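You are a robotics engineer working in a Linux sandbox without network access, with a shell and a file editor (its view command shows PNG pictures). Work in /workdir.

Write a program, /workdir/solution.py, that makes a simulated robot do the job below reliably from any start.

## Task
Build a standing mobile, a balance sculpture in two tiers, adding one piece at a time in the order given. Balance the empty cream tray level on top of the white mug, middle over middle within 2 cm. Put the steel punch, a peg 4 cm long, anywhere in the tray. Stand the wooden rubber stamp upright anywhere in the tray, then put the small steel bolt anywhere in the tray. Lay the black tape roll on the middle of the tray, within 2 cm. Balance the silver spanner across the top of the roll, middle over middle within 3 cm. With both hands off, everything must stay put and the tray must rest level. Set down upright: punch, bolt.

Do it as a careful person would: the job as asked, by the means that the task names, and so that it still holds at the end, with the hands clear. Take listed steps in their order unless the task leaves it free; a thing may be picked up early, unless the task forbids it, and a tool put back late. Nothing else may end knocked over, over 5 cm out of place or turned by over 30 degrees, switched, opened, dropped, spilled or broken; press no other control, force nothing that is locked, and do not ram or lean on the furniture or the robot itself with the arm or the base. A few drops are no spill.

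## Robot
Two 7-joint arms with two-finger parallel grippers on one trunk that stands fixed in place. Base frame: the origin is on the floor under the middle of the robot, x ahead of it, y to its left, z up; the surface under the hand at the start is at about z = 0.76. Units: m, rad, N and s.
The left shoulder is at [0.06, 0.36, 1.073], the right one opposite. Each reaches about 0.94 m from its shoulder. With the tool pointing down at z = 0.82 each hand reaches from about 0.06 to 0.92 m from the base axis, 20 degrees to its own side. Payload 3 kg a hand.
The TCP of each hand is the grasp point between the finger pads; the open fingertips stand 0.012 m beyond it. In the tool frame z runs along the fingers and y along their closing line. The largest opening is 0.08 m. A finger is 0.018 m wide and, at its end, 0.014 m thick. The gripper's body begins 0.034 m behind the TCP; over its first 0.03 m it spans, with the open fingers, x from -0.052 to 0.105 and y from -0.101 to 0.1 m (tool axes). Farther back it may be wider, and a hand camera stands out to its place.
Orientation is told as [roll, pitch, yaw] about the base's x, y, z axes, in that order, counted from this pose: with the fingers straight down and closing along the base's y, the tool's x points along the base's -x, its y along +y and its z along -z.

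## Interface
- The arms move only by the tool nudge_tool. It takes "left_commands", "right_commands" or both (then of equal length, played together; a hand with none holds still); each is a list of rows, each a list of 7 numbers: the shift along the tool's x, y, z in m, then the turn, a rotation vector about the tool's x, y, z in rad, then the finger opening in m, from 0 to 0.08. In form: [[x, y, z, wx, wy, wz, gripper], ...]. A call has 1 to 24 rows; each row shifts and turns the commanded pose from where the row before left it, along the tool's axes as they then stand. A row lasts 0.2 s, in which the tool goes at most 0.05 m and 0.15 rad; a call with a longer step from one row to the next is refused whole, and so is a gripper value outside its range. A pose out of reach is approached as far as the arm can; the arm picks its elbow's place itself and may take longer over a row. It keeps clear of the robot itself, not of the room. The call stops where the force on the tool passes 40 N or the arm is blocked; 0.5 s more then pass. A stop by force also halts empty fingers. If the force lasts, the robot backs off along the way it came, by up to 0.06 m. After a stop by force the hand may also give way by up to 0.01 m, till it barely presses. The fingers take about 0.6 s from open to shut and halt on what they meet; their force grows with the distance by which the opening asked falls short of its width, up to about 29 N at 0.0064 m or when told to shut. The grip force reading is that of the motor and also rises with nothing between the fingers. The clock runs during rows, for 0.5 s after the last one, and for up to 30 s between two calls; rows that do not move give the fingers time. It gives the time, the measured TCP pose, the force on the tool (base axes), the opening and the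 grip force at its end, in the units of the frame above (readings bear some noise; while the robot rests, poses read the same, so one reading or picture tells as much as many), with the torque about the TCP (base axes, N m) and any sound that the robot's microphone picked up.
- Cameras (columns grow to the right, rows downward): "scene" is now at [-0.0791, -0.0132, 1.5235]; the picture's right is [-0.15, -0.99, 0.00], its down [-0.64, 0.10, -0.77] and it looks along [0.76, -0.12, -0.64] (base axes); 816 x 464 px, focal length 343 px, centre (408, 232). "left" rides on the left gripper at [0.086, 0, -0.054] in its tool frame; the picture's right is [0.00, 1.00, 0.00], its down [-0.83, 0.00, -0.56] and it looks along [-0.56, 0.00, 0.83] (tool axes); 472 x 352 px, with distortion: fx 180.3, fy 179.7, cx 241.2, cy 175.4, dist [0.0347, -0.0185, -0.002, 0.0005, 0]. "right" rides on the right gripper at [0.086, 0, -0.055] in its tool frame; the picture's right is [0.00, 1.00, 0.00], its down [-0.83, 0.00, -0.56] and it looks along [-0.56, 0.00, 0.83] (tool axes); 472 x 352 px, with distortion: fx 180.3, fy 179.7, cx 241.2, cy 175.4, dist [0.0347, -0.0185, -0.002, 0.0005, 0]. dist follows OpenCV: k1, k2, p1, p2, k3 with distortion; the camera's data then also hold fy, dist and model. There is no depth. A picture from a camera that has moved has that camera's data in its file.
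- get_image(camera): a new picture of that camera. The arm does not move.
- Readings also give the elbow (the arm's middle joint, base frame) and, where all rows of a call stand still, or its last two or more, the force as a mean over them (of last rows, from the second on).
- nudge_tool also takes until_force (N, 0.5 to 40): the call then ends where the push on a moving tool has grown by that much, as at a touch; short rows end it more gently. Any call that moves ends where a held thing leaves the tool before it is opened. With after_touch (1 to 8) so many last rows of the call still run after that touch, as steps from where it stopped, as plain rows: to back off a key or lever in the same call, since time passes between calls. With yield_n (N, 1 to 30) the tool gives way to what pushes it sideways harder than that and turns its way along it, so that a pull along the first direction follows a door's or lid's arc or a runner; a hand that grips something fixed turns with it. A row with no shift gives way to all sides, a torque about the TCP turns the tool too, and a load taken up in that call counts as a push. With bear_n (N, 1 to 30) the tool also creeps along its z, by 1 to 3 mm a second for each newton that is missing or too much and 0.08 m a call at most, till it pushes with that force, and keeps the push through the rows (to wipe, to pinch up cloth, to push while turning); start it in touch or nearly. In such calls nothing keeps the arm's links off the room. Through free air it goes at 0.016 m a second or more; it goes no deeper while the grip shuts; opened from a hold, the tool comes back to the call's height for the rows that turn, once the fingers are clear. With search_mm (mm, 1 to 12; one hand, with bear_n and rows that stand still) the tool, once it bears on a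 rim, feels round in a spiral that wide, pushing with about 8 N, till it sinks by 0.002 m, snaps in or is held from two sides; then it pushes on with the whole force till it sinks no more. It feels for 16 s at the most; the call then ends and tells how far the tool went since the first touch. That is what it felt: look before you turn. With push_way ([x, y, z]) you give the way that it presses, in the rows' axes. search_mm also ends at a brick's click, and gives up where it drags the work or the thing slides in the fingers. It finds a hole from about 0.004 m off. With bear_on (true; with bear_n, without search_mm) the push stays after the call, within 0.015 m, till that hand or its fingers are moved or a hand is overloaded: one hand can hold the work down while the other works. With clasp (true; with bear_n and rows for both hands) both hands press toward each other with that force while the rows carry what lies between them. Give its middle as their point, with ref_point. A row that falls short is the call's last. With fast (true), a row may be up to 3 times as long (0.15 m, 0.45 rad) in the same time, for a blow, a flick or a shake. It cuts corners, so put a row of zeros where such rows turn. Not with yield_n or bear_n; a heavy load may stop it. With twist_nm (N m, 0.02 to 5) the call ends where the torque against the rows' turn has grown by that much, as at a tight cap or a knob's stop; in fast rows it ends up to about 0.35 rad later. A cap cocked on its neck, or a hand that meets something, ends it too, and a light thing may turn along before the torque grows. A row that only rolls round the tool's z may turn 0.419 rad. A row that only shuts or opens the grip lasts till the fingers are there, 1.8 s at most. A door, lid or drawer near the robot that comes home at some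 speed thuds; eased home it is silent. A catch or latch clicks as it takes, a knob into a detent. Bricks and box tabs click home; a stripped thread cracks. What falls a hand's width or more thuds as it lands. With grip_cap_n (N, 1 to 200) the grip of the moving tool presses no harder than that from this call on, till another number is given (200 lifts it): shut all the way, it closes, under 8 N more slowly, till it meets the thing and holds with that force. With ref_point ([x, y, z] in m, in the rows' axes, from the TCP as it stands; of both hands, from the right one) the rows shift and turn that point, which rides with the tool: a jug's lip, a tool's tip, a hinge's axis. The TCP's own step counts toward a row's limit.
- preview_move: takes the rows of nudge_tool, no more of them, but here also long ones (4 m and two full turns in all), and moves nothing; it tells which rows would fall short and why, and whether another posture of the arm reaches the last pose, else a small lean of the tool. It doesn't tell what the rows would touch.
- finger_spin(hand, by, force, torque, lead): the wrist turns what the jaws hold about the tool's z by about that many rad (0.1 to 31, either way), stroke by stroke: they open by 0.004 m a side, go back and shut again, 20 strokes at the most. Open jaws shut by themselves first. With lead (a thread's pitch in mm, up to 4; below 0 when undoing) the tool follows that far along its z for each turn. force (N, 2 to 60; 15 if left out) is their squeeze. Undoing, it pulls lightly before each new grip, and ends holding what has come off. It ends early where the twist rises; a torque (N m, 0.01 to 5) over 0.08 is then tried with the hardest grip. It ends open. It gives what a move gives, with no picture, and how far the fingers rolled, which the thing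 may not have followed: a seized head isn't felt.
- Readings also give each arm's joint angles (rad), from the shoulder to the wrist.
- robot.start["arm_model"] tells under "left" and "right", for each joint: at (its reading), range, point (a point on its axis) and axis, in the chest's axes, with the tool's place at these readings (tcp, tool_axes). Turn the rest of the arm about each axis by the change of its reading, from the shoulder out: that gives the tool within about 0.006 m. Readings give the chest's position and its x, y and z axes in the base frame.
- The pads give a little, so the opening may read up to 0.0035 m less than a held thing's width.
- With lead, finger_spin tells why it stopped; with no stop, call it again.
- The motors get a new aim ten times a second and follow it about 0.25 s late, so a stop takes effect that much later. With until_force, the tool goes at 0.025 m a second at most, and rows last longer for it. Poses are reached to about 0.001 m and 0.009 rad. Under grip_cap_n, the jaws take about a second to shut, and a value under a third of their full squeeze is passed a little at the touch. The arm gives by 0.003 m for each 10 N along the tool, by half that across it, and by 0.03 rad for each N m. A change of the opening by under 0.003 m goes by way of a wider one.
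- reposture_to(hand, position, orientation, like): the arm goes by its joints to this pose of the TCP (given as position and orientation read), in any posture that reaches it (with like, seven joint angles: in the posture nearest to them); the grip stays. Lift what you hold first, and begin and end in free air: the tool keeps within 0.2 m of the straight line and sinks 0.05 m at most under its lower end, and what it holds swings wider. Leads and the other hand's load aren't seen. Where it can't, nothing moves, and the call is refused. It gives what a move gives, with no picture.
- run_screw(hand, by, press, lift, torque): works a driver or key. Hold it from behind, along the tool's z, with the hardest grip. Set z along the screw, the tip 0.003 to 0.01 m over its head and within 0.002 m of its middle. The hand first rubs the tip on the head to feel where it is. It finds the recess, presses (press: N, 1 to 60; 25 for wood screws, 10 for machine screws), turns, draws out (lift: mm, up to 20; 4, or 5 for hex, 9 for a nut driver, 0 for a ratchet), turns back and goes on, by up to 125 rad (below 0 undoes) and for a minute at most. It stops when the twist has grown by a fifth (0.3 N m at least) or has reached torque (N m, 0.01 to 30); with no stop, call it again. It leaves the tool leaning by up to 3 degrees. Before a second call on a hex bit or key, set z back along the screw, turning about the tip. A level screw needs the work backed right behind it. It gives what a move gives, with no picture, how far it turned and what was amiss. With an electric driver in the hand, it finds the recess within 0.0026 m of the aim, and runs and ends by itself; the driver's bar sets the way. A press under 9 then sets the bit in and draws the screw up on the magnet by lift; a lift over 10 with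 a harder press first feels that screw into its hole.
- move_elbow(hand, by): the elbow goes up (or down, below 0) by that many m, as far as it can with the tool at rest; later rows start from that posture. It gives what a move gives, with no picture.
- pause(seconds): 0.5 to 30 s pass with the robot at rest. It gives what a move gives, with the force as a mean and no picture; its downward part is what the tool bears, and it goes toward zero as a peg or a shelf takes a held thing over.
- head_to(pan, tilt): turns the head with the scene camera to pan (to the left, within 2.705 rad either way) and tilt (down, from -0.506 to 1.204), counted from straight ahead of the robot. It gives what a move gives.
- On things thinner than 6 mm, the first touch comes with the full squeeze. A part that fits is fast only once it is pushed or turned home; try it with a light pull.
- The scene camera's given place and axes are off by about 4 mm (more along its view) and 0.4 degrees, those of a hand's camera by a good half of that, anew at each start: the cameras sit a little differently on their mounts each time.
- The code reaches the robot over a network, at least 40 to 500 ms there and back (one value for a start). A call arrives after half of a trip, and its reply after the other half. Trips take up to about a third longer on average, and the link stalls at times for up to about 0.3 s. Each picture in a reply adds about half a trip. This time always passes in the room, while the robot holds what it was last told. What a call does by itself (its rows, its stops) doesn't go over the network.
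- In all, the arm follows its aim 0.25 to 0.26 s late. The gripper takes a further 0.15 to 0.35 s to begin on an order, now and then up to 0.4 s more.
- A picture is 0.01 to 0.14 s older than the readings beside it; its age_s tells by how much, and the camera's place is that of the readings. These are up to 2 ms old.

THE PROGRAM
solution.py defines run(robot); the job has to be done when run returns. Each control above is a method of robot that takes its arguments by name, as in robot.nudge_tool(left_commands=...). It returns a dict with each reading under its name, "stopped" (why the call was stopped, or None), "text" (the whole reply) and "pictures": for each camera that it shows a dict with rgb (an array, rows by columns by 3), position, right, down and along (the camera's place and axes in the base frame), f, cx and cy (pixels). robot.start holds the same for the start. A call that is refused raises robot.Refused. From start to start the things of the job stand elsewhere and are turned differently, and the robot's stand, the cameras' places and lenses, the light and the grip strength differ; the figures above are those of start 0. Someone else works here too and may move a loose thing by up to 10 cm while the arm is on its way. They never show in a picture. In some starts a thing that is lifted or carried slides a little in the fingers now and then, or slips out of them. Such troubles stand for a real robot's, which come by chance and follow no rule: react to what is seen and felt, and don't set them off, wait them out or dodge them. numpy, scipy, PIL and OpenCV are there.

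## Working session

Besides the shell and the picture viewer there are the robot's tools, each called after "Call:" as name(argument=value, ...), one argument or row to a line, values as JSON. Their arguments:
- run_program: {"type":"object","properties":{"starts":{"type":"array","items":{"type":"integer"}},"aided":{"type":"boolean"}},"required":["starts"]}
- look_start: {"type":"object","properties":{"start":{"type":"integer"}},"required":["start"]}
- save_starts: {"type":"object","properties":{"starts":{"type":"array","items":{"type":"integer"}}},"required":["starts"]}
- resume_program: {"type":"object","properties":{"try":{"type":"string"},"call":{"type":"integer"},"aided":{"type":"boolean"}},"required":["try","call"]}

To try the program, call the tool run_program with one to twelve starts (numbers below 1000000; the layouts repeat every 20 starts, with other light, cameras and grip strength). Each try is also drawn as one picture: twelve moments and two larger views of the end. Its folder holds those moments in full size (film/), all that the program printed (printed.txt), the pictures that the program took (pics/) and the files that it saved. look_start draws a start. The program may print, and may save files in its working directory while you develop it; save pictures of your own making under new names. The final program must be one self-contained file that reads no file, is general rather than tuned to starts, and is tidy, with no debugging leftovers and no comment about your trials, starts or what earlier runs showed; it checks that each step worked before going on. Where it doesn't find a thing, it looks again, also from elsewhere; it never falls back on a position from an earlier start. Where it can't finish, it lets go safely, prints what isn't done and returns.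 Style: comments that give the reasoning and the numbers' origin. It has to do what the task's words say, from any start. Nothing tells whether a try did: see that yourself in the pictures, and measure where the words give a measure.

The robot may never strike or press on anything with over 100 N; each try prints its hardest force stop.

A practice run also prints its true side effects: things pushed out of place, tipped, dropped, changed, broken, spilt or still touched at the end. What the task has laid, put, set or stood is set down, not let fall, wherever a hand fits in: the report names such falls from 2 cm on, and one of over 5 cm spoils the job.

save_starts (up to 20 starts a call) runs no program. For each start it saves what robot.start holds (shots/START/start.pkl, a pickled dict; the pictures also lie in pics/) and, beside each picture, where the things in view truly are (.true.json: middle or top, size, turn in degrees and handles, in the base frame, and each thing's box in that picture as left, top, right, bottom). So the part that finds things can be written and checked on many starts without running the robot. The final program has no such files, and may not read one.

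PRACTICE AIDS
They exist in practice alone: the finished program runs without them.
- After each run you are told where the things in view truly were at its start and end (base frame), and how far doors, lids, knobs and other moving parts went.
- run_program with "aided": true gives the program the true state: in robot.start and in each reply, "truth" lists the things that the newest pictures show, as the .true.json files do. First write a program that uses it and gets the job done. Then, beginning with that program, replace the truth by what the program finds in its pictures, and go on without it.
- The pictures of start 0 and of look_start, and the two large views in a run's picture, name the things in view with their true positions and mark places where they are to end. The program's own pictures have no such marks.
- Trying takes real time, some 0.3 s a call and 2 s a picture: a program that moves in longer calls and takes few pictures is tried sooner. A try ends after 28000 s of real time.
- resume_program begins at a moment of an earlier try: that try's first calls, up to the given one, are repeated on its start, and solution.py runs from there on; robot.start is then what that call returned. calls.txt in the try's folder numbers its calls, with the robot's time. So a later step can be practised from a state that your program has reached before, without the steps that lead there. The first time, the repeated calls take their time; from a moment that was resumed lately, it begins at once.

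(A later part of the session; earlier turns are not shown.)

```bash
cd /workdir; cat src/e_job.py
```

```text
# --------------------------------------------------------------------------------------
# The job: looking, handling, and deciding what comes next.
# --------------------------------------------------------------------------------------

# Wide views of the bench for a hand's camera, 0.36 m over it: (hand, distance from the
# shoulder, direction, pitch). Those at the first distance cover the ground between them.
WIDE_VIEWS = [(hand, radius, SIDE[hand] * (first + 0.7 * k), pitch)
              for radius, first, pitch in ((0.56, -0.5, 0.3), (0.66, -0.8, 0.1), (0.42, -0.9, 0.3))
              for hand in HANDS for k in range(4)]
TOLERANCE = {"tray": 0.02, "roll": 0.02, "spanner": 0.03}       # middle over middle, from the task


class Workplace:
    """What the robot knows of the things, and how it finds out."""

    def __init__(self, robot):
        self.robot = robot
        self.arms = {hand: Arm(robot, hand) for hand in HANDS}
        self.bench = Bench()
        self.things = {}                # name: pose
        self.unsure = set()             # things to be looked for before the job goes on
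        self.doubted = {}               # (name, kind of look): where it seemed to be gone from
        self.aim, self.mishaps = None, []       # as (hand, tool pose)
        self.begun = False
        self.look("scene")      # where the parked arms are going to hide the bench

    def space(self, things, *leaving_out, least=ENOUGH):
        return Space(neighbours(things, *leaving_out), self.bench, self.mishaps, least)

    def look(self, camera):
        picture, arm = self.robot.get_image(camera=camera)["pictures"][camera], self.arms.get(camera)
        view = View(picture, arm.tool @ arm.camera if arm else camera_pose(picture), arm)
        self.bench.add(view)
        return view

    def travel(self, hand, aim):
        """Brings an empty hand to a pose, wide open, with the other arm out of its way."""
        self.park(other_hand(hand))
        if abs(self.arms[hand].joints[2]) > 1.4:        # half way to its stop
            self.park(hand)
        self.aim = hand, aim
        self.fly(self.arms[hand], aim)
        return self.arms[hand]

    def park(self, hand):
        """Beside the bench's middle and at shoulder height, an arm hides nothing from the head."""
        aim = tool_frame(SHOULDER[hand] + 0.45 * heading(SIDE[hand]), SIDE[hand])
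        if apart(self.arms[hand].tool, aim) > 0.03:
            self.fly(self.arms[hand], aim)
            self.arms[hand].unwind()

    def fly(self, arm, aim):
        tools = route(arm, aim, self.things, self.bench)
        arm.rise_to(tools[0, 2, 3], 0.02)
        arm.opening = WIDE_OPEN
        arm.follow(tools, 0.045)
        if arm.tool[2, 3] > aim[2, 3] + 0.004:
            arm.go(aim)

    def wide_view(self, hand, radius, azimuth, pitch):
        self.travel(hand, tool_frame(SHOULDER[hand] + radius * heading(azimuth) - 0.03 * UP, azimuth, pitch))
        return self.look(hand)

    def head_view(self):
        for hand in HANDS:
            self.park(hand)
        return self.look("scene")

    def wide_views(self):
        """The wide views that have bench in their middle, as the robot may stand aslant to it."""
        from_edge = self.bench.room(~self.bench.top)
        return [(hand, radius, azimuth, pitch) for hand, radius, azimuth, pitch in WIDE_VIEWS
                if self.bench.at(from_edge, SHOULDER[hand] + (radius + 0.05) * heading(azimuth)) > 0.06]

    def looks_around(self, near):
        """Ever new views of the bench, beginning with those nearest to a pose."""
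        def distance(wide):
            return 0 if near is None else np.linalg.norm(SHOULDER[wide[0]] + wide[1] * heading(wide[2]) - near[:3, 3])
        for k, wide in enumerate(sorted(self.wide_views()[::-1], key=distance)):
            if k == 2:
                yield self.head_view()
            yield self.wide_view(*wide)

    def known(self):
        """The things that can be relied on to hide or to carry others."""
        return without(self.things, *(self.unsure - {"mug", "tray"}))

    def identify(self, views, name, rests):
        """Whether close views show the thing near where it was expected; its pose is then kept."""
        lead, things = self.things[name], self.known()
        if name == "tray" and fallen(lead):
            fit = fit_leaning(views[-1], [lead])
        else:
            shift = 0.03 if name in ("tray", "roll") else 0.016
            spot = middle(name, lead)
            poses = [pose for view in views for pose in poses_near(view, name, spot, things, shift, rests)]
            if name == "spanner" and name in self.unsure and tray_is_up(things) and apart(lead, things["tray"]) < 0.2:
                poses += lodged_poses(views, things, spot)
            fit = best_fit(views, name, poses + [lead], things)
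        # From close by the bolt scores 0.45 or so, while a shadow or a stray corner can reach 0.3.
        if not plausible(views[-1], name, fit, things) or fit.score < 0.33:
            return False
        self.things[name] = with_handle(views[-1], fit.pose, things) if name == "mug" else fit.pose
        return True

    def close_view(self, name, z, avoid):
        """A look at a thing from the height z, away from the given camera places, or None."""
        for hand, tool, eye in vantages(name, self.things, z, self.space(self.things), self.arms):
            if all(np.linalg.norm((other - eye)[:2]) > 0.09 for other in avoid):
                return self.look(self.travel(hand, tool).hand)
        return None

    def confirm(self, view, name, rests):
        """Whether a close view shows the thing. From one side, a standing peg looks just like
        one that lies along the line of sight, and a slanting spanner much like a level one
        at another height, so these take a second view."""
        if not self.identify([view], name, rests):
            return False
        low, high = extent(name, self.things[name])
        if len(rests) == 1 or not (name in PEGS or (name == "spanner" and high > BENCH_Z + MUG_TOP / 2)):
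            return True
        second = self.close_view(name, low + 0.06 if name in PEGS else high + 0.11, [view.eye])
        return not second or self.identify([view, second], name, rests)

    def region(self, name):
        """Where to look for a thing: on the bench and in reach. The corners of other steel
        things look much like a peg, so that is not sought where the bench is crowded."""
        reach = np.min([np.linalg.norm((Bench.GRID - SHOULDER[hand])[..., :2], axis=2) for hand in HANDS], 0)
        crowding = ndimage.uniform_filter(self.bench.clutter().astype(float), 15)
        return self.bench.top & (reach < 0.92) & ((crowding < 0.2) | (name not in PEGS))

    def find(self, name, views=(), rests=None):
        """Follows up leads, the last known place first, until a close look shows the thing.
        A lead is tried from three sides at most; without leads, the bench is viewed anew."""
        rests, last = rests or RESTS[name], self.things.get(name)
        leads, tried = [] if last is None else [(9.0, last), (0.5, last), (0.0, last)], []
        wider, others, known = self.looks_around(last), without(self.things, name), without(self.known(), name)
        while len(tried) < 16:
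            fits = [fit for view in views for fit in search(view, name, known, self.region(name), rests)]
            # Views that agree on a place add their weight to it.
            leads += [(0.5 + sum(merit(other) for other in fits if apart(other.pose, fit.pose) < 0.025) + merit(fit), fit.pose)
                      for fit in fits]
            if not leads:
                views = list(itertools.islice(wider, 1))
                if not views:
                    break
                continue
            leads.sort(key=lambda lead: lead[0])
            lead, views = leads.pop()[1], []
            eyes = [eye for pose, eye in tried if apart(pose, lead) < 0.02]
            if len(eyes) < 3:
                self.unsure.add(name)
                self.things[name] = lead
                view = self.close_view(name, hover_height(name, lead), eyes)
                if view and self.confirm(view, name, rests):
                    self.unsure.discard(name)
                    self.bench.bare |= self.bench.covered_by({name: self.things[name]})
                    return
                if view:
                    views, tried = [view], tried + [(lead, view.eye)]
                self.things = others | ({} if last is None else {name: last})
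        raise Impasse(name, "can't be found")

    def survey(self):
        """Finds what has no known place. The large things come first: their outlines then
        can't be taken for small ones. Before the robot has touched any, they all stand upright."""
        views = [self.head_view()]
        views += [self.wide_view(*wide) for wide in self.wide_views() if wide[1] == WIDE_VIEWS[0][1]]
        for name in LOOKS:
            if name not in self.things:
                self.find(name, views, RESTS[name] if self.begun else RESTS[name][:1])

    def doubt(self, name, look):
        """A thing seems gone in this kind of look; tells whether it is to be searched for. If
        that was done before and it was found just there, it is only hard to see."""
        place = middle(name, self.things[name])
        if np.linalg.norm(self.doubted.get((name, look), np.inf) - place) < 0.008:
            return False
        self.doubted[name, look] = place
        self.unsure.add(name)
        return True

    def review(self, view, *leaving_out):
        """The things that a hand's view shows in passing to be where they were. Such a view is
        too slanting to improve on their poses."""
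        seen = set()
        for name, pose in without(self.things, *leaving_out).items():
            if np.linalg.norm(pose[:3, 3] - view.eye) < 0.3:
                fit = fit_thing(view, name, pose, self.things, 0.008)
                if plausible(view, name, fit, self.things):
                    seen.add(name)
                elif fit.seen > 0.6 and fit.score < 0.65 * LOOKS[name].least:
                    self.doubt(name, "in passing")
        return seen

    def glance(self, *names):
        """Whether the head, with both arms away, sees these things where they should be. Its
        camera's error, up to 17 mm on the bench, is measured on the first and allowed for."""
        first, view = self.things[names[0]], self.head_view()
        error = (fit_thing(view, names[0], first, self.things, 0.02).pose - first)[:3, 3]
        things = {name: shifted(pose, error) for name, pose in self.things.items()}
        return all(fit_thing(view, name, things[name], things, 0.008).score > 0.7 * LOOKS[name].least for name in names)


class Handler(Workplace):
    """Takes things, carries them and sets them down."""

    def sight(self, arm, name, tolerance, light=0.85):
        """Makes sure that a thing under the hand, and its neighbours, are where they were.
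        light: the share of the usual score that is asked for in the hand's shade."""
        view, pose = self.look(arm.hand), self.things[name]
        fit = fit_thing(view, name, pose, self.things, 0.002 if name == "tray" and fallen(pose) else 0.008)
        clear = fit.score > light * LOOKS[name].least
        if not (clear and apart(fit.pose, pose) < tolerance) and self.doubt(name, "under the hand"):
            raise Trouble(f"the {name} isn't where it was")
        self.review(view, name)
        if self.unsure:
            raise Trouble(f"something near the {name} isn't where it was")
        return fit.pose if clear else pose

    def take(self, name, move):
        """Closes in on a thing in three stages, with a look at each: someone may move it."""
        hold, pick, self.begun = move.hold, move.pick, True
        arm = self.travel(move.hand, at_height(pick, hover_height(name, self.things[name])))
        for last_stage in (False, True):
            self.things[name] = self.sight(arm, name, 0.004 if last_stage else 0.008)
            pick = min(grasps(name, self.things[name], hold, pitch_of(pick)), default=pick,
                       key=lambda tool: np.abs(tool - pick)[:3].sum() + 10 * apart(tool, pick))
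            arm.opening, gently = hold.width + hold.play, 1.0 if pick[2, 3] > BENCH_Z + MUG_TOP else 4.0
            if hand_clearance(pick, arm.opening, obstacle_points(neighbours(self.things, name))) < SCANT / 2:
                raise Trouble(f"there is less room round the {name} than it seemed")
            if not last_stage:
                arm.settle(at_height(pick, extent(name, self.things[name])[1] + 0.027), 0.025)
            elif name == "spanner":     # so flat that the fingertips may meet what it lies on
                arm.settle(shifted(pick, 0.005 * UP), 0.01, until_force=gently)
                if arm.feel_down(pick[2, 3], 0.0005, gently):
                    arm.go(shifted(arm.tool, 0.0005 * UP))
            else:
                arm.settle(pick, 0.01, until_force=gently)
        self.sight(arm, name, 0.007, light=0.65)
        arm.set_fingers(0.0)
        if arm.empty() or (abs(arm.gap - hold.width) > 0.004 and hold not in END_HOLDS):
            arm.set_fingers(hold.width + hold.play)
            raise Blocked(f"the fingers didn't close on the {name} as they should")
        arm.load, arm.held = name, inverse(arm.tool) @ self.things[name]
        arm.rise_to(arm.tool[2, 3] + LIFT[name], 0.01)
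        if tray_is_up(self.things) and not raised(name, self.things[name]):
            self.draw_out(arm)
        return arm

    def draw_out(self, arm):
        """A load that reaches under the tray's edge is moved out from there before it goes up."""
        tray = self.things["tray"]
        way, points = unit((arm.tool - tray)[:3, 3] * [1, 1, 0]), transform(arm.tool @ arm.held, RIMS[arm.load])
        length = next(length for length in np.arange(0, 1, 0.01) if not over_or_under(tray, points + length * way, 0.015).any())
        if length:
            arm.go(shifted(arm.tool, length * way), 0.01, until_force=5.0)

    def check_hold(self, arm, regrip):
        """Looks how the load hangs. With regrip, a hold that has lost much is given up. Of
        the tray the camera sees only the wall in the fingers, which tells nothing."""
        name, view = arm.load, self.look(arm.hand)
        expected = arm.tool @ arm.held
        pose = self.things[name] = expected if name == "tray" else fit_held(view, name, expected, arm.tool)
        arm.held = inverse(arm.tool) @ pose
        if regrip and (expected[2, 3] - pose[2, 3] > 0.006 or pose[:3, 2] @ expected[:3, 2] < np.cos(0.12)):
            raise Trouble(f"the {name} has slid in the fingers")
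        return view

    def check_mug(self, arm):
        """The held tray hides the mug from its own hand and from the head, so the free arm looks
        in under it, from its own side. So flat a view places the mug to about 12 mm."""
< truncated lines 273-351 >
....rise_to(extent(name, self.things[name])[1] + 0.03, 0.01)
        arm.opening = WIDE_OPEN
        arm.rise_to(hover_height(name, self.things[name]))

    def transfer(self, name, move, goals):
        arm = self.take(name, move)
        return self.set_down(arm, self.carry(arm, goals, move.place, regrip=True))

    def put_down(self, arm):
        """Frees a hand: its load goes on the nearest free part of the bench, upright if it can."""
        name, pose = arm.load, arm.tool @ arm.held
        others, rest = without(self.things, name), rest_of(name, pose)
        for rest in RESTS[name][:2] if name == "spanner" else [np.eye(4), rest]:
            goals = free_spots(name, rest, pose[:3, 3], [[arm.hand]], [others], self.bench)[:60]
            if best_place(name, arm.hand, arm.held, arm.gap, goals, self.space(others)):
                return self.set_down(arm, self.carry(arm, lambda: goals))
        raise Impasse(name, "has no place to be put down")

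    def topple(self, name):
        """Tips the spanner off its edge, or a peg off its tip, with the shut fingers and toward
        where there is room. The fingertips pass just over the spanner's middle line, and so
        over all of it once it is flat; on a peg they meet the top 5 mm."""
        pose, space, options = self.things[name], self.space(self.things, name, least=SCANT), []
        low, high = extent(name, pose)
        spot = middle(name, pose) + (0.026 if name == "spanner" else high - low + 0.007) * UP
        ways = [pose[:3, 2], -pose[:3, 2]] if name == "spanner" else [heading(yaw) for yaw in TURNS[::2]]
        for hand, way, yaw in itertools.product(HANDS, ways, TURNS[::6]):
            tools = [tool_frame(spot + way * length, np.arctan2(way[1], way[0]) + yaw) for length in (-0.028, 0.004)]
            landing = np.linalg.norm(space.points[:, :2] - (spot + 0.04 * way)[:2], axis=1)[space.points[:, 2] > low + 0.005]
            options.append((space.rate(hand, tools, 0.0).min() + 0.3 * landing.min(initial=0.1), hand, *tools))
        score, hand, start, end = max(options, key=lambda option: option[0])
        if not np.isfinite(score):
            raise Impasse(name, "stands the wrong way up where no hand gets at it")
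        arm = self.travel(hand, at_height(start, hover_height(name, pose)))
        self.sight(arm, name, 0.006)
        arm.opening = 0.0
        arm.go(shifted(start, 0.03 * UP))
        arm.go(start, 0.01, until_force=1.0)
        self.unsure.add(name)
        arm.go(end, 0.005, until_force=1.0)


class Job(Handler):
    """Decides each step from where the things are, so it goes on from any mishap."""

    def __init__(self, robot):
        super().__init__(robot)
        self.laid = {}          # name: where the hand set it down in the sculpture
        self.tray_plan = None   # the pose that the tray is going to have on the mug
        self.stuck = set()      # things in the sculpture that no hand gets at
        self.buried = None      # a piece for which the sculpture is being taken down
        self.taken_down = self.checked = False

    def in_place(self, name):
        """Whether a thing is as the task wants it and was set down there by the hand: what fell
        into place is lifted and set down properly. Half of the task's tolerance is kept in
        reserve, or 3 mm of it where the thing can't be corrected."""
        if name not in self.laid or name in self.unsure:
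            return False
        pose, base = self.things[name], self.things[{"tray": "mug", "spanner": "roll"}.get(name, "tray")]
        if not upright(name, pose) or not raised(name, pose):
            return False
        if name in TOLERANCE:
            return apart(pose, base) < (TOLERANCE[name] - 0.003 if name in self.stuck else TOLERANCE[name] / 2)
        # A small piece that has been nudged may stay, as long as it leaves the roll its place.
        nudge = np.linalg.norm(middle(name, pose) - self.laid[name])
        from_middle = np.linalg.norm(transform(inverse(base) @ pose, RIMS[name])[:, :2], axis=1).min()
        return nudge < 0.01 or (nudge < 0.04 and (from_middle > 0.062 or "roll" in self.laid))

    def to_do(self):
        return list(itertools.dropwhile(self.in_place, STEPS))

    def future(self, name):
        """The things as they will stand when it is this one's turn."""
        things = dict(self.things)
        for earlier in STEPS[:STEPS.index(name)]:
            if not raised(earlier, things[earlier]):
                planned = earlier == "tray" and self.tray_plan is not None
                things[earlier] = self.tray_plan if planned else goals_of(earlier, things)[0].pose
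        return things

    def move_aside(self, name):
        """Moves a thing to a free spot from which it can go straight into the sculpture. A
        fallen one is stood up or, if that can't be done where it lies, laid where it can."""
        pose, later = self.things[name], self.future(name)
        if on_edge(name, pose) or not (upright(name, pose) or fallen(pose)):
            return self.topple(name)
        now, then, goals = self.space(self.things, name), self.space(later, name), goals_of(name, later)
        tools = np.array([shifted(tool, 0.1 * UP) for goal in goals for tool in grasps(name, goal.pose, HOLDS[name], 0.0)])
        givers = [hand for hand in HANDS if arm_posture(hand, tools)[0].any()]

        def onward(goal):
            if fallen(goal.pose):
                return direct_move(name, goal.pose, [Goal(frame(middle(name, goal.pose)), True)], now, RIGHTING)
            return direct_move(name, goal.pose, goals, then, UPRIGHT)
        rest, pitches = rest_of(name, pose), UPRIGHT + LEANING
        tight = self.space(self.things, name, least=SCANT)
        if propped(name, pose):
            ways = [(rest, picks(name, pose, tight, pitches + (0.85, 1.05), [hold])) for hold in END_HOLDS for rest in RESTS[name][:2]]
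        else:
            ways = [(np.eye(4), picks(name, pose, now, RIGHTING))] if fallen(pose) and name != "spanner" else []
            ways += [(rest, picks(name, pose, now, pitches)), (rest, picks(name, pose, tight, pitches, makeshift_holds(name, pose)))]
        for rest, options in ways:
            hands = [{hand for _, hand, _, _ in options}, HANDS if fallen(rest) else givers]
            obstacles, found = [without(self.things, name), without(later, name)], []
            for goal in free_spots(name, rest, pose[:3, 3], hands, obstacles, self.bench)[:200]:
                first = best_move(name, pose, options[:24], [goal], now)
                second = first and onward(goal)
                if second:
                    found.append((min(first.score, second.score) + 0.3 * (first.score + second.score), first, goal))
                if len(found) == 8:
                    break
            if found:
                _, move, goal = max(found, key=lambda entry: entry[0])
                self.laid.pop(name, None)
                return self.transfer(name, move, lambda: [goal])
        raise Impasse(name, "can't be moved from where it is")

    def move_one_aside(self, names):
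        """Moves the first of these things that can be moved; tells whether there was one."""
        for name in names:
            try:
                self.move_aside(name)
                return True
            except Impasse:
                continue
        return False

    def overshadowed(self, name):
        """Whether the tray, once on the mug, will be in the way of a hand that takes this piece."""
        later = self.future(name)
        return apart(later[name], later["mug"]) < 0.27 and not any(
            score > 0.012 for score, *_ in picks(name, later[name], self.space(later, name), UPRIGHT))

    def in_the_way(self, name):
        """The fewest loose pieces, nearest first, that have to go before a hand gets at a thing."""
        pose = self.things[name]
        near = sorted((other for other in PIECES if other != name and not raised(other, self.things[other])),
                      key=lambda other: apart(self.things[other], pose))
        for count in range(len(near) + 1):
            if picks(name, pose, self.space(self.things, name, *near[:count]), UPRIGHT + LEANING):
                return near[:count]
        return []

    def add(self, name):
        """One move toward having this thing in the sculpture. That is entered with upright
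        fingers only; what they can't take where it stands is first moved to where they can."""
        pose, space = self.things[name], self.space(self.things, name)
        move = upright(name, pose) and direct_move(name, pose, goals_of(name, self.things), space, UPRIGHT)
        if not move:
            if not self.move_one_aside([name]) and not self.move_one_aside(self.in_the_way(name)):
                raise Impasse(name, "can't be moved from where it is")
            return
        if name == "tray":
            self.tray_plan = move.place @ inverse(move.pick) @ pose
            if self.move_one_aside(filter(self.overshadowed, PIECES)):
                return
            if not raised(name, pose) and not self.glance("mug") and self.doubt("mug", "from the head"):
                return
        self.laid.pop(name, None)
        arm = self.take(name, move)
        place = self.carry(arm, lambda: goals_of(name, self.things), move.place, regrip=True)
        self.laid[name] = middle(name, place @ arm.held)
        seen = self.set_down(arm, place)
        if name == PIECES[-1]:
            self.unsure |= set(STEPS) - seen

    def dig_out(self, name):
        """Takes the sculpture down, a piece at a time, until a thing under it or in it can be moved."""
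        standing = [other for other in STEPS if other != name and raised(other, self.things[other])]
        try:
            if name in self.unsure:
                self.find(name)
            self.move_aside(name)
            self.buried = None
        except Impasse:
            if not standing:
                raise
            unsure = self.unsure & {name}       # put off, or no other thing could be taken
            self.unsure -= unsure
            try:
                self.move_aside(standing[-1])
            finally:
                self.unsure |= unsure

    def step(self):
        """Does the next thing that is needed; tells whether the job is done."""
        for arm in self.arms.values():
            if arm.load:
                self.put_down(arm)
        if "tray" in self.unsure:
            self.find("tray")
        if "tray" in self.things and (fallen(self.things["tray"]) or not raised("tray", self.things["tray"])):
            # What was up on a tray that has come down may be anywhere now.
            self.things = {name: pose for name, pose in self.things.items() if name == "tray" or not raised(name, pose)}
            self.unsure &= set(self.things)
            self.laid.clear()
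            if fallen(self.things["tray"]):
                self.unsure.clear()
                self.move_aside("tray")
                self.unsure |= set(self.things)
        if len(self.things) < len(SHAPES):
            self.survey()
        for name in LOOKS:
            if name == "mug" and raised("tray", self.things["tray"]):
                self.unsure.discard(name)       # it is where the tray is
            if name in self.unsure and name != self.buried:
                self.find(name)
        if self.buried:
            self.dig_out(self.buried)
            return False
        to_do = self.to_do()
        if not to_do:
            if self.checked or self.glance("tray", "stamp", "roll", "spanner"):
                return True
            self.checked, self.unsure = True, set(STEPS)
            return False
        # The order is part of the task: what is in the tray before its turn comes out again.
        early = [name for name in to_do[1:] if extent(name, self.things[name])[0] > BENCH_Z + 0.002]
        if early:
            self.move_aside(early[-1])
        elif not self.move_one_aside(name for name in to_do[1:] if not upright(name, self.things[name])):
            self.add(to_do[0])
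        return False

    def note(self, trouble):
        """After a fall or a knock, nothing near the hand can be taken for granted."""
        if not isinstance(trouble, (Dropped, Blocked)) or self.aim is None:
            return
        arm = self.arms[self.aim[0]]
        if isinstance(trouble, Dropped):
            self.unsure.add(arm.load)
            if arm.tool[2, 3] > self.aim[1][2, 3] + 0.015:      # from lower down, it is as good as set down
                self.laid.pop(arm.load, None)
            self.come_down(arm)
        else:
            self.mishaps.append(self.aim)
        self.unsure |= {name for name, pose in self.things.items() if apart(pose, arm.tool) < 0.13}
        if "tray" in self.things and apart(self.things["tray"], arm.tool) < 0.17:
            self.unsure |= {name for name in STEPS if name in self.things and raised(name, self.things[name])}

    def way_out(self, name):
        """What no hand gets at in the sculpture may do as it is. If not, or if a piece has got
        under the tray's edge, it is worth taking the sculpture down for, once."""
        if len(self.things) < len(SHAPES):
            return False
        pose, tray = self.things[name], self.things["tray"]
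        if raised(name, pose) and name not in self.stuck | self.unsure:
            self.stuck.add(name)
            self.laid[name] = middle(name, pose)
            if self.in_place(name):
                return True
            del self.laid[name]
        if self.taken_down or name not in PIECES or not raised("tray", tray) or apart(pose, tray) > 0.25:
            return False
        self.buried, self.taken_down = name, True
        return True

    def work(self):
        """A job without mishaps takes about ten steps, and each mishap two or three more."""
        for _ in range(60):
            try:
                if self.step():
                    return
            except Impasse as impasse:
                print(f"Stuck: {impasse}.")
                if not self.way_out(impasse.name):
                    return
            except Trouble as trouble:
                print(f"Looking again: {trouble}.")
                self.note(trouble)

    def withdraw(self):
        """Leaves both hands empty and clear, whatever has happened."""
        for hand, arm in self.arms.items():
            for _ in range(3):
                try:
                    if arm.load:
                        arm.feel_down(BENCH_Z, 0.002)
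                        self.let_go(arm)
                    self.park(hand)
                    break
                except Dropped:
                    self.come_down(arm)
                except Trouble:
                    continue


def run(robot):
    job = Job(robot)
    try:
        job.work()
    finally:
        job.withdraw()
    left = job.to_do()
    print(f"Not done: {', '.join(left)}." if left else "The mobile stands.")
```

```bash
cd /workdir; sed -n 268,356p src/e_job.py
```

```text
        return view

    def check_mug(self, arm):
        """The held tray hides the mug from its own hand and from the head, so the free arm looks
        in under it, from its own side. So flat a view places the mug to about 12 mm."""
        mug = self.things["mug"]
        tools = [tool_frame(mug[:3, 3] - 0.33 * heading(yaw) + 0.22 * UP, yaw, -0.55)
                 for yaw in -SIDE[arm.hand] * np.array([1.0, 1.3, 1.6, 1.9])]
        scores = self.space(self.things).rate(arm.hand, tools, WIDE_OPEN)
        if not np.isfinite(scores.max()):
            return
        self.fly(arm, tools[np.argmax(scores)])
        view = self.look(arm.hand)
        self.park(arm.hand)
        # It is within 0.1 m, and the tray has to keep clear of it on the way down.
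        poses = [pose for shift in (0.012, 0.1) for pose in poses_near(view, "mug", mug[:3, 3], self.things, shift, RESTS["mug"])]
        fit = best_fit([view], "mug", poses, self.things)
        if (fit.score < 0.3 or apart(fit.pose, mug) > 0.017) and self.doubt("mug", "from the side"):
            self.things["mug"] = fit.pose

    def carry(self, arm, goals, like=None, regrip=False):
        """Brings the load over the best of goals() and gives the tool pose that sets it down."""
        name = arm.load
        self.check_hold(arm, regrip)
        for _ in range(4):
            best = best_place(name, arm.hand, arm.held, arm.gap, goals(), self.space(self.things, name), like)
            if not best:
                raise Trouble(f"there is no room for the {name} as it is held")
            place = like = best[1]
            self.aim = arm.hand, place
            if apart(place, arm.tool) < 0.008 and np.linalg.norm(turn_between(place, arm.tool)) < 0.12:
                return place
            tools = route(arm, place, without(self.things, name), self.bench)
            arm.rise_to(tools[0, 2, 3], 0.02)
            upward = raised(name, place @ arm.held)
            top = int(np.argmax(tools[:, 2, 3] > tools[-1, 2, 3] - 0.002))
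            if upward and name != "tray" and top < 50:      # a last look before it passes over the sculpture
                arm.follow(tools[:top + 1], 0.025)
                self.check_hold(arm, regrip)
                tools = tools[top:]
            arm.follow(tools, 0.025)
            self.review(self.check_hold(arm, False), name, *(without(self.things, *STEPS) if upward else self.things))
            if upward and name == "tray":
                self.check_mug(self.arms[other_hand(arm.hand)])
            if upward and self.unsure:
                raise Trouble(f"what should carry the {name} isn't as it was")
        raise Trouble(f"the {name} doesn't come to rest over its place")

    def set_down(self, arm, place):
        """Lowers the load till it is felt to touch, lets go, and looks at the result. Gives
        the names of the things that this look confirms."""
        name, z = arm.load, place[2, 3]
        slack = 0.02 if name == "tray" else 0.008       # by which a slide may have gone unseen
        arm.settle(shifted(place, (slack + 0.004) * UP), 0.012)
        # A first touch that comes too early may be noise; a real one comes again at once.
        touched = arm.feel_down(z - 0.01) and (arm.tool[2, 3] < z + 0.004 or arm.feel_down(z - 0.01))
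        if not touched or (raised(name, place @ arm.held) and arm.tool[2, 3] > z + slack):
            arm.rise_to(z + 0.025, 0.01)
            raise Blocked(f"the {name} didn't touch down where it should")
        self.let_go(arm)
        view, expected = self.look(arm.hand), self.things[name]
        if (not self.identify([view], name, RESTS[name]) or apart(self.things[name], expected) > 0.005
                or self.things[name][:3, 2] @ expected[:3, 2] < 0.9):
            self.unsure.add(name)
        return self.review(view, name) | {name}

    def come_down(self, arm):
        """Notes that the load now rests on what is under it. A spanner that falls on the tray's
        wall most likely stands against it, and the hand has to keep above that."""
        name, pose = arm.load, arm.tool @ arm.held
        place = middle(name, pose)
        place[2] = level_under(name, place, without(self.things, name))
        arm.load, self.things[name] = None, frame(place, yaw_of(stance(name, pose))) @ rest_of(name, pose)
        if name == "spanner" and raised(name, pose) and tray_is_up(self.things) and not spanner_on_roll(self.things):
            tray = self.things["tray"]
            if over_or_under(tray, transform(pose, RIMS[name]), 0.0).any():
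                touch, outward = min(wall_points(tray), key=lambda wall: np.linalg.norm((wall[0] - place)[:2]))
                self.things[name] = standing_line(touch, outward, (0.04, 0.0))

    def let_go(self, arm):
        name = arm.load
        self.come_down(arm)
        arm.set_fingers(arm.gap + LET_GO)
        arm.rise_to(extent(name, self.things[name])[1] + 0.03, 0.01)
        arm.opening = WIDE_OPEN
        arm.rise_to(hover_height(name, self.things[name]))

    def transfer(self, name, move, goals):
        arm = self.take(name, move)
```

```bash
cd /workdir; cat src/a_geometry.py
```

```text
import itertools
from collections import namedtuple

import cv2
import numpy as np
from scipy import ndimage, optimize, spatial
from scipy.spatial.transform import Rotation

# --------------------------------------------------------------------------------------
# Frames. Every pose is a 4 x 4 matrix in the base frame; lengths in m, angles in rad.
# --------------------------------------------------------------------------------------

BENCH_Z = 0.76                               # height of the work surface, from the brief
UP = np.array([0.0, 0.0, 1.0])
FINGERS_DOWN = np.diag([-1.0, 1.0, -1.0, 1.0])   # the tool's axes at roll = pitch = yaw = 0
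TURNS = np.arange(24) * np.pi / 12               # the directions that are tried


def frame(position=(0, 0, 0), yaw=0.0, pitch=0.0, roll=0.0):
    pose = np.eye(4)
    cy, sy, cp, sp = np.cos(yaw), np.sin(yaw), np.cos(pitch), np.sin(pitch)
    cr, sr = np.cos(roll), np.sin(roll)
    pose[:3, :3] = [[cy * cp, cy * sp * sr - sy * cr, cy * sp * cr + sy * sr],
                    [sy * cp, sy * sp * sr + cy * cr, sy * sp * cr - cy * sr],
                    [-sp, cp * sr, cp * cr]]
    pose[:3, 3] = position
    return pose


def tool_frame(position, yaw, pitch=0.0):
    """A tool pose. A pitch above 0 lifts the camera's side of the hand."""
    return frame(position, yaw, pitch) @ FINGERS_DOWN


def inverse(pose):
    back = np.eye(4)
    back[:3, :3] = pose[:3, :3].T
    back[:3, 3] = -pose[:3, :3].T @ pose[:3, 3]
    return back


def transform(pose, points):
    return np.asarray(points, float) @ pose[:3, :3].T + pose[:3, 3]


def shifted(pose, by):
    moved = pose.copy()
    moved[:3, 3] += by
    return moved


def at_height(pose, z):
    return shifted(pose, (z - pose[2, 3]) * UP)


def yaw_of(pose):
    """Taken from the y axis, which stays level when a tool pitches or a peg lies down."""
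    return np.arctan2(-pose[..., 0, 1], pose[..., 1, 1])


def pitch_of(tool):
    return np.arctan2(tool[2, 0], -tool[2, 2])


def tilt_of(pose):
    return np.arccos(np.clip(pose[2, 2], -1, 1))


def wrap(angle):
    return (angle + np.pi) % (2 * np.pi) - np.pi


def unit(vectors):
    return vectors / np.maximum(np.linalg.norm(vectors, axis=-1, keepdims=True), 1e-9)


def heading(angle):
    return np.array([np.cos(angle), np.sin(angle), 0.0])


def apart(a, b):
    """Horizontal distance between two poses."""
    return np.linalg.norm(a[:2, 3] - b[:2, 3])


def turn_between(a, b):
    """Rotation vector from pose a to pose b, in a's axes."""
    return Rotation.from_matrix(a[:3, :3].T @ b[:3, :3]).as_rotvec()


def between(a, b, share):
    """The pose that share of the way from a to b."""
    pose = shifted(a, share * (b[:3, 3] - a[:3, 3]))
    pose[:3, :3] = a[:3, :3] @ Rotation.from_rotvec(share * turn_between(a, b)).as_matrix()
    return pose


def lattice(low, high, spacing):
    """Points that fill a box."""
    return np.array(list(itertools.product(*[np.linspace(a, b, int(np.ceil((b - a) / spacing)) + 1)
                                             for a, b in zip(low, high)])))


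# --------------------------------------------------------------------------------------
# The things. Each has its origin in the middle of its underside and its x along its
# length. Overall sizes are the things' own; the others were measured in close-ups.
# --------------------------------------------------------------------------------------

def polygon(corners, z):
    """A level loop through the corners, with points at most 5 mm apart."""
    corners = np.asarray(corners, float)
    sides = [np.linspace(a, b, int(np.ceil(np.linalg.norm(b - a) / 0.005)), endpoint=False)
             for a, b in zip(corners, np.roll(corners, -1, 0))]
    return np.pad(np.vstack(sides), ((0, 0), (0, 1)), constant_values=z)


def circle(radius, z, x=0.0, sides=None):
    sides = sides or max(16, int(radius / 0.0007))
    return polygon([radius * heading(2 * np.pi * k / sides)[:2] + (x, 0) for k in range(sides)], z)


def box(half_x, half_y, z, corner=0.0003, x=0.0):
    hubs = np.array([(1, 1), (-1, 1), (-1, -1), (1, -1)]) * (half_x - corner, half_y - corner) + (x, 0)
    arc = np.linspace(0, 1, 5 if corner > 0.003 else 2)
    return polygon([hub + corner * heading((k + s) * np.pi / 2)[:2] for k, hub in enumerate(hubs) for s in arc], z)


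def plate(thickness, *corners):
    """A flat part of the spanner, given in mm; its middle plane is 4.2 mm up."""
    return [polygon(np.divide(corners, 1000), 0.0042 + side * thickness / 2000) for side in (-1, 1)]


# parts: convex bodies, each spanned by some loops; marks: further edges, each a loop on
# the top of the part with that number.
Shape = namedtuple("Shape", "parts marks")
MUG_TOP, TRAY_FLOOR, TRAY_TOP, ROLL_TOP = 0.095, 0.004, 0.025, 0.048
SHAPES = {
    "mug": Shape([[circle(0.037, 0), circle(0.040, MUG_TOP)],
                  [box(0.012, 0.006, 0.023, x=0.05), box(0.019, 0.006, 0.041, x=0.058),     # handle
                   box(0.019, 0.006, 0.063, x=0.058), box(0.012, 0.006, 0.078, x=0.05)]],
                 [(0, circle(0.040, MUG_TOP)), (0, circle(0.0355, MUG_TOP))]),
    "tray": Shape([[box(0.108, 0.093, 0, 0.012), box(0.110, 0.095, TRAY_TOP, 0.012)]],
                  [(0, box(0.106, 0.091, TRAY_TOP, 0.008))]),
    "punch": Shape([[box(0.011, 0.008, 0), box(0.011, 0.008, 0.009)],                        # foot
                    [circle(0.0048, 0.009), circle(0.0048, 0.0395)]],                        # shank
                   [(0, box(0.011, 0.008, 0.009)), (1, circle(0.0048, 0.0395))]),
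    "stamp": Shape([[box(0.026, 0.013, 0), box(0.026, 0.013, 0.018)],                        # block
                    [circle(0.007, 0.018), circle(0.007, 0.0415)],                           # neck
                    [circle(0.007, 0.0415), circle(0.0132, 0.057), circle(0.0075, 0.070)]],  # knob
                   []),
    "bolt": Shape([[circle(0.0076, 0, sides=6), circle(0.0076, 0.0052, sides=6)],            # head
                   [circle(0.004, 0.0052), circle(0.004, 0.026)]],                           # shank
                  [(1, circle(0.004, 0.026))]),
    "roll": Shape([[circle(0.0575, 0), circle(0.0575, ROLL_TOP)]],
                  [(0, circle(radius, ROLL_TOP)) for radius in (0.0575, 0.0412, 0.038)]),    # with its core
    "spanner": Shape([[circle(0.0105, 0, -0.0765), circle(0.0105, 0.0084, -0.0765)],         # ring
                      plate(3, (-68, 6.5), (-68, -6.5), (41, -6.7), (41, 6.7)),              # shaft
                      plate(3, (39, 6.6), (39, -6.6), (64, -10), (68, -4), (66, 8.3)),       # its flare
                      plate(5, (59, 5.5), (82, 11), (78, 14.5), (72, 15.3), (64, 12.5)),     # jaws
                      plate(5, (60, -9), (70, -14), (78, -12.5), (83, -9), (86, -3.3))],
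                     [(0, circle(0.007, 0.0084, -0.0765))]),
}
SHAFT_UNDER = 0.0027                                     # the spanner's shaft, over its ring's face
PIECES = ("punch", "stamp", "bolt", "roll", "spanner")   # what goes on the tray, in order
STEPS = ("tray",) + PIECES
RIMS = {name: np.vstack(sum(shape.parts, []) + [loop for _, loop in shape.marks]) for name, shape in SHAPES.items()}


def resting(name, pitch=0.0, roll=0.0):
    """A thing tipped by these angles, with its middle over the origin and lying on z = 0."""
    pose = frame(pitch=pitch, roll=roll)
    points = transform(pose, RIMS[name])
    offset = -(points.min(0) + points.max(0)) / 2
    return shifted(pose, [offset[0], offset[1], -points[:, 2].min()])


# How a thing may rest: as it should, or as after a fall. A fallen peg lies on its foot's
# edge and its tip, or stands on its tip; the spanner may stand on edge or lie on its other face.
RESTS = {name: [np.eye(4)] for name in SHAPES}
RESTS["punch"] += [resting("punch", roll=1.675), resting("punch", pitch=1.771), resting("punch", roll=np.pi)]
RESTS["stamp"] += [resting("stamp", roll=np.pi / 2), resting("stamp", pitch=1.89)]
RESTS["bolt"] += [resting("bolt", roll=1.68), resting("bolt", roll=np.pi)]
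RESTS["spanner"] += [resting("spanner", roll=roll) for roll in (np.pi, np.pi / 2, -np.pi / 2)]
PEGS = ("punch", "bolt")


def rest_of(name, pose):
    return max(RESTS[name], key=lambda rest: rest[2, :3] @ pose[2, :3])


def stance(name, pose):
    """The frame of the surface that a thing rests on: level, unless it has lodged aslant."""
    return pose @ inverse(rest_of(name, pose))


def fallen(pose):
    """Whether a thing lies on its side, or leans."""
    return abs(pose[2, 2]) < 0.94


def on_edge(name, pose):
    return name == "spanner" and abs(pose[2, 1]) > 0.7


def upright(name, pose):
    """Either face of the spanner will do."""
    return not fallen(pose) and (pose[2, 2] > 0 or name == "spanner")


def extent(name, pose):
    """The heights of a thing's lowest and highest points."""
    heights = transform(pose, RIMS[name])[:, 2]
    return heights.min(), heights.max()


def middle(name, pose):
    """The point under a thing's middle, on what carries it."""
    place = transform(pose, RIMS[name][:, 2].max() / 2 * UP)
    return np.array([place[0], place[1], extent(name, pose)[0]])


def raised(name, pose):
    """Whether a thing is up on the mug or on what that carries."""
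    return extent(name, pose)[0] > BENCH_Z + MUG_TOP / 2


def propped(name, pose):
    """Whether it is the spanner, with one end on the bench and the other against the tray."""
    return name == "spanner" and abs(pose[2, 0]) > 0.5 and not raised(name, pose)


def tray_is_up(things):
    return "tray" in things and raised("tray", things["tray"]) and not fallen(things["tray"])


def without(things, *names):
    return {name: pose for name, pose in things.items() if name not in names}


def level_under(name, place, things):
    """The height at which a thing comes to rest that is let go over this place."""
    def over(other, radius):
        return other in things and np.linalg.norm(place[:2] - things[other][:2, 3]) < radius
    if name == "tray":
        return BENCH_Z + MUG_TOP * over("mug", 0.13)
    if name == "spanner" and over("roll", 0.055):
        return things["roll"][2, 3] + ROLL_TOP - SHAFT_UNDER
    if name != "mug" and "tray" in things and in_tray(things["tray"], place + UP):
        return things["tray"][2, 3] + TRAY_FLOOR
    return BENCH_Z


def in_tray(tray, points):
    """Which points are inside the tray's walls, or above there."""
    local = transform(inverse(tray), points)
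    return (np.abs(local[..., 0]) < 0.106) & (np.abs(local[..., 1]) < 0.091) & (local[..., 2] > 0.001)


def over_or_under(tray, points, margin):
    """Which points are within the tray's outline, widened by the margin."""
    return np.all(np.abs(transform(inverse(tray), points)[..., :2]) < np.add((0.110, 0.095), margin), -1)


def shaft_supports(points, things):
    """The heights at which the sculpture would carry the spanner's shaft over these points."""
    tray = things["tray"]
    heights = np.select([in_tray(tray, points + UP), over_or_under(tray, points, 0.001)],
                        [tray[2, 3] + TRAY_FLOOR + SHAFT_UNDER, tray[2, 3] + TRAY_TOP], 0.0)
    if "roll" in things:
        radii = np.linalg.norm(points[..., :2] - things["roll"][:2, 3], axis=-1)
        heights[(radii > 0.038) & (radii < 0.0575)] = things["roll"][2, 3] + ROLL_TOP
    return heights


def spanner_on_roll(things):
    """Whether the spanner lies level on top of the roll."""
    if not {"spanner", "roll"} <= set(things):
        return False
    spanner, roll = things["spanner"], things["roll"]
    return (apart(spanner, roll) < 0.06 and tilt_of(stance("spanner", spanner)) < 0.1
            and abs(spanner[2, 3] - roll[2, 3] - ROLL_TOP) < 0.015)


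def neighbours(things, *taken):
    """The things that a hand keeps clear of in taking others. To a spanner that lies on it, the
    roll is no obstacle but the ground."""
    ground = ["roll"] if "spanner" in taken and spanner_on_roll(things) else []
    return without(things, *taken, *ground)


def obstacle_points(things):
    """The things' edges, each continued down to the bench: a hand comes from above, so
    it can't use the space under an overhang."""
    points = np.vstack([transform(pose, RIMS[name]) for name, pose in things.items()]
                       + [np.zeros((0, 3))])
    cells, index = np.unique(np.round(points[:, :2] / 0.003), axis=0, return_inverse=True)
    tops = np.zeros(len(cells))
    np.maximum.at(tops, index.ravel(), points[:, 2])
    columns = np.c_[cells * 0.003, tops]
    layers = np.vstack([columns - drop * UP for drop in np.arange(0, 0.18, 0.025)])
    return layers[layers[:, 2] > BENCH_Z]
```

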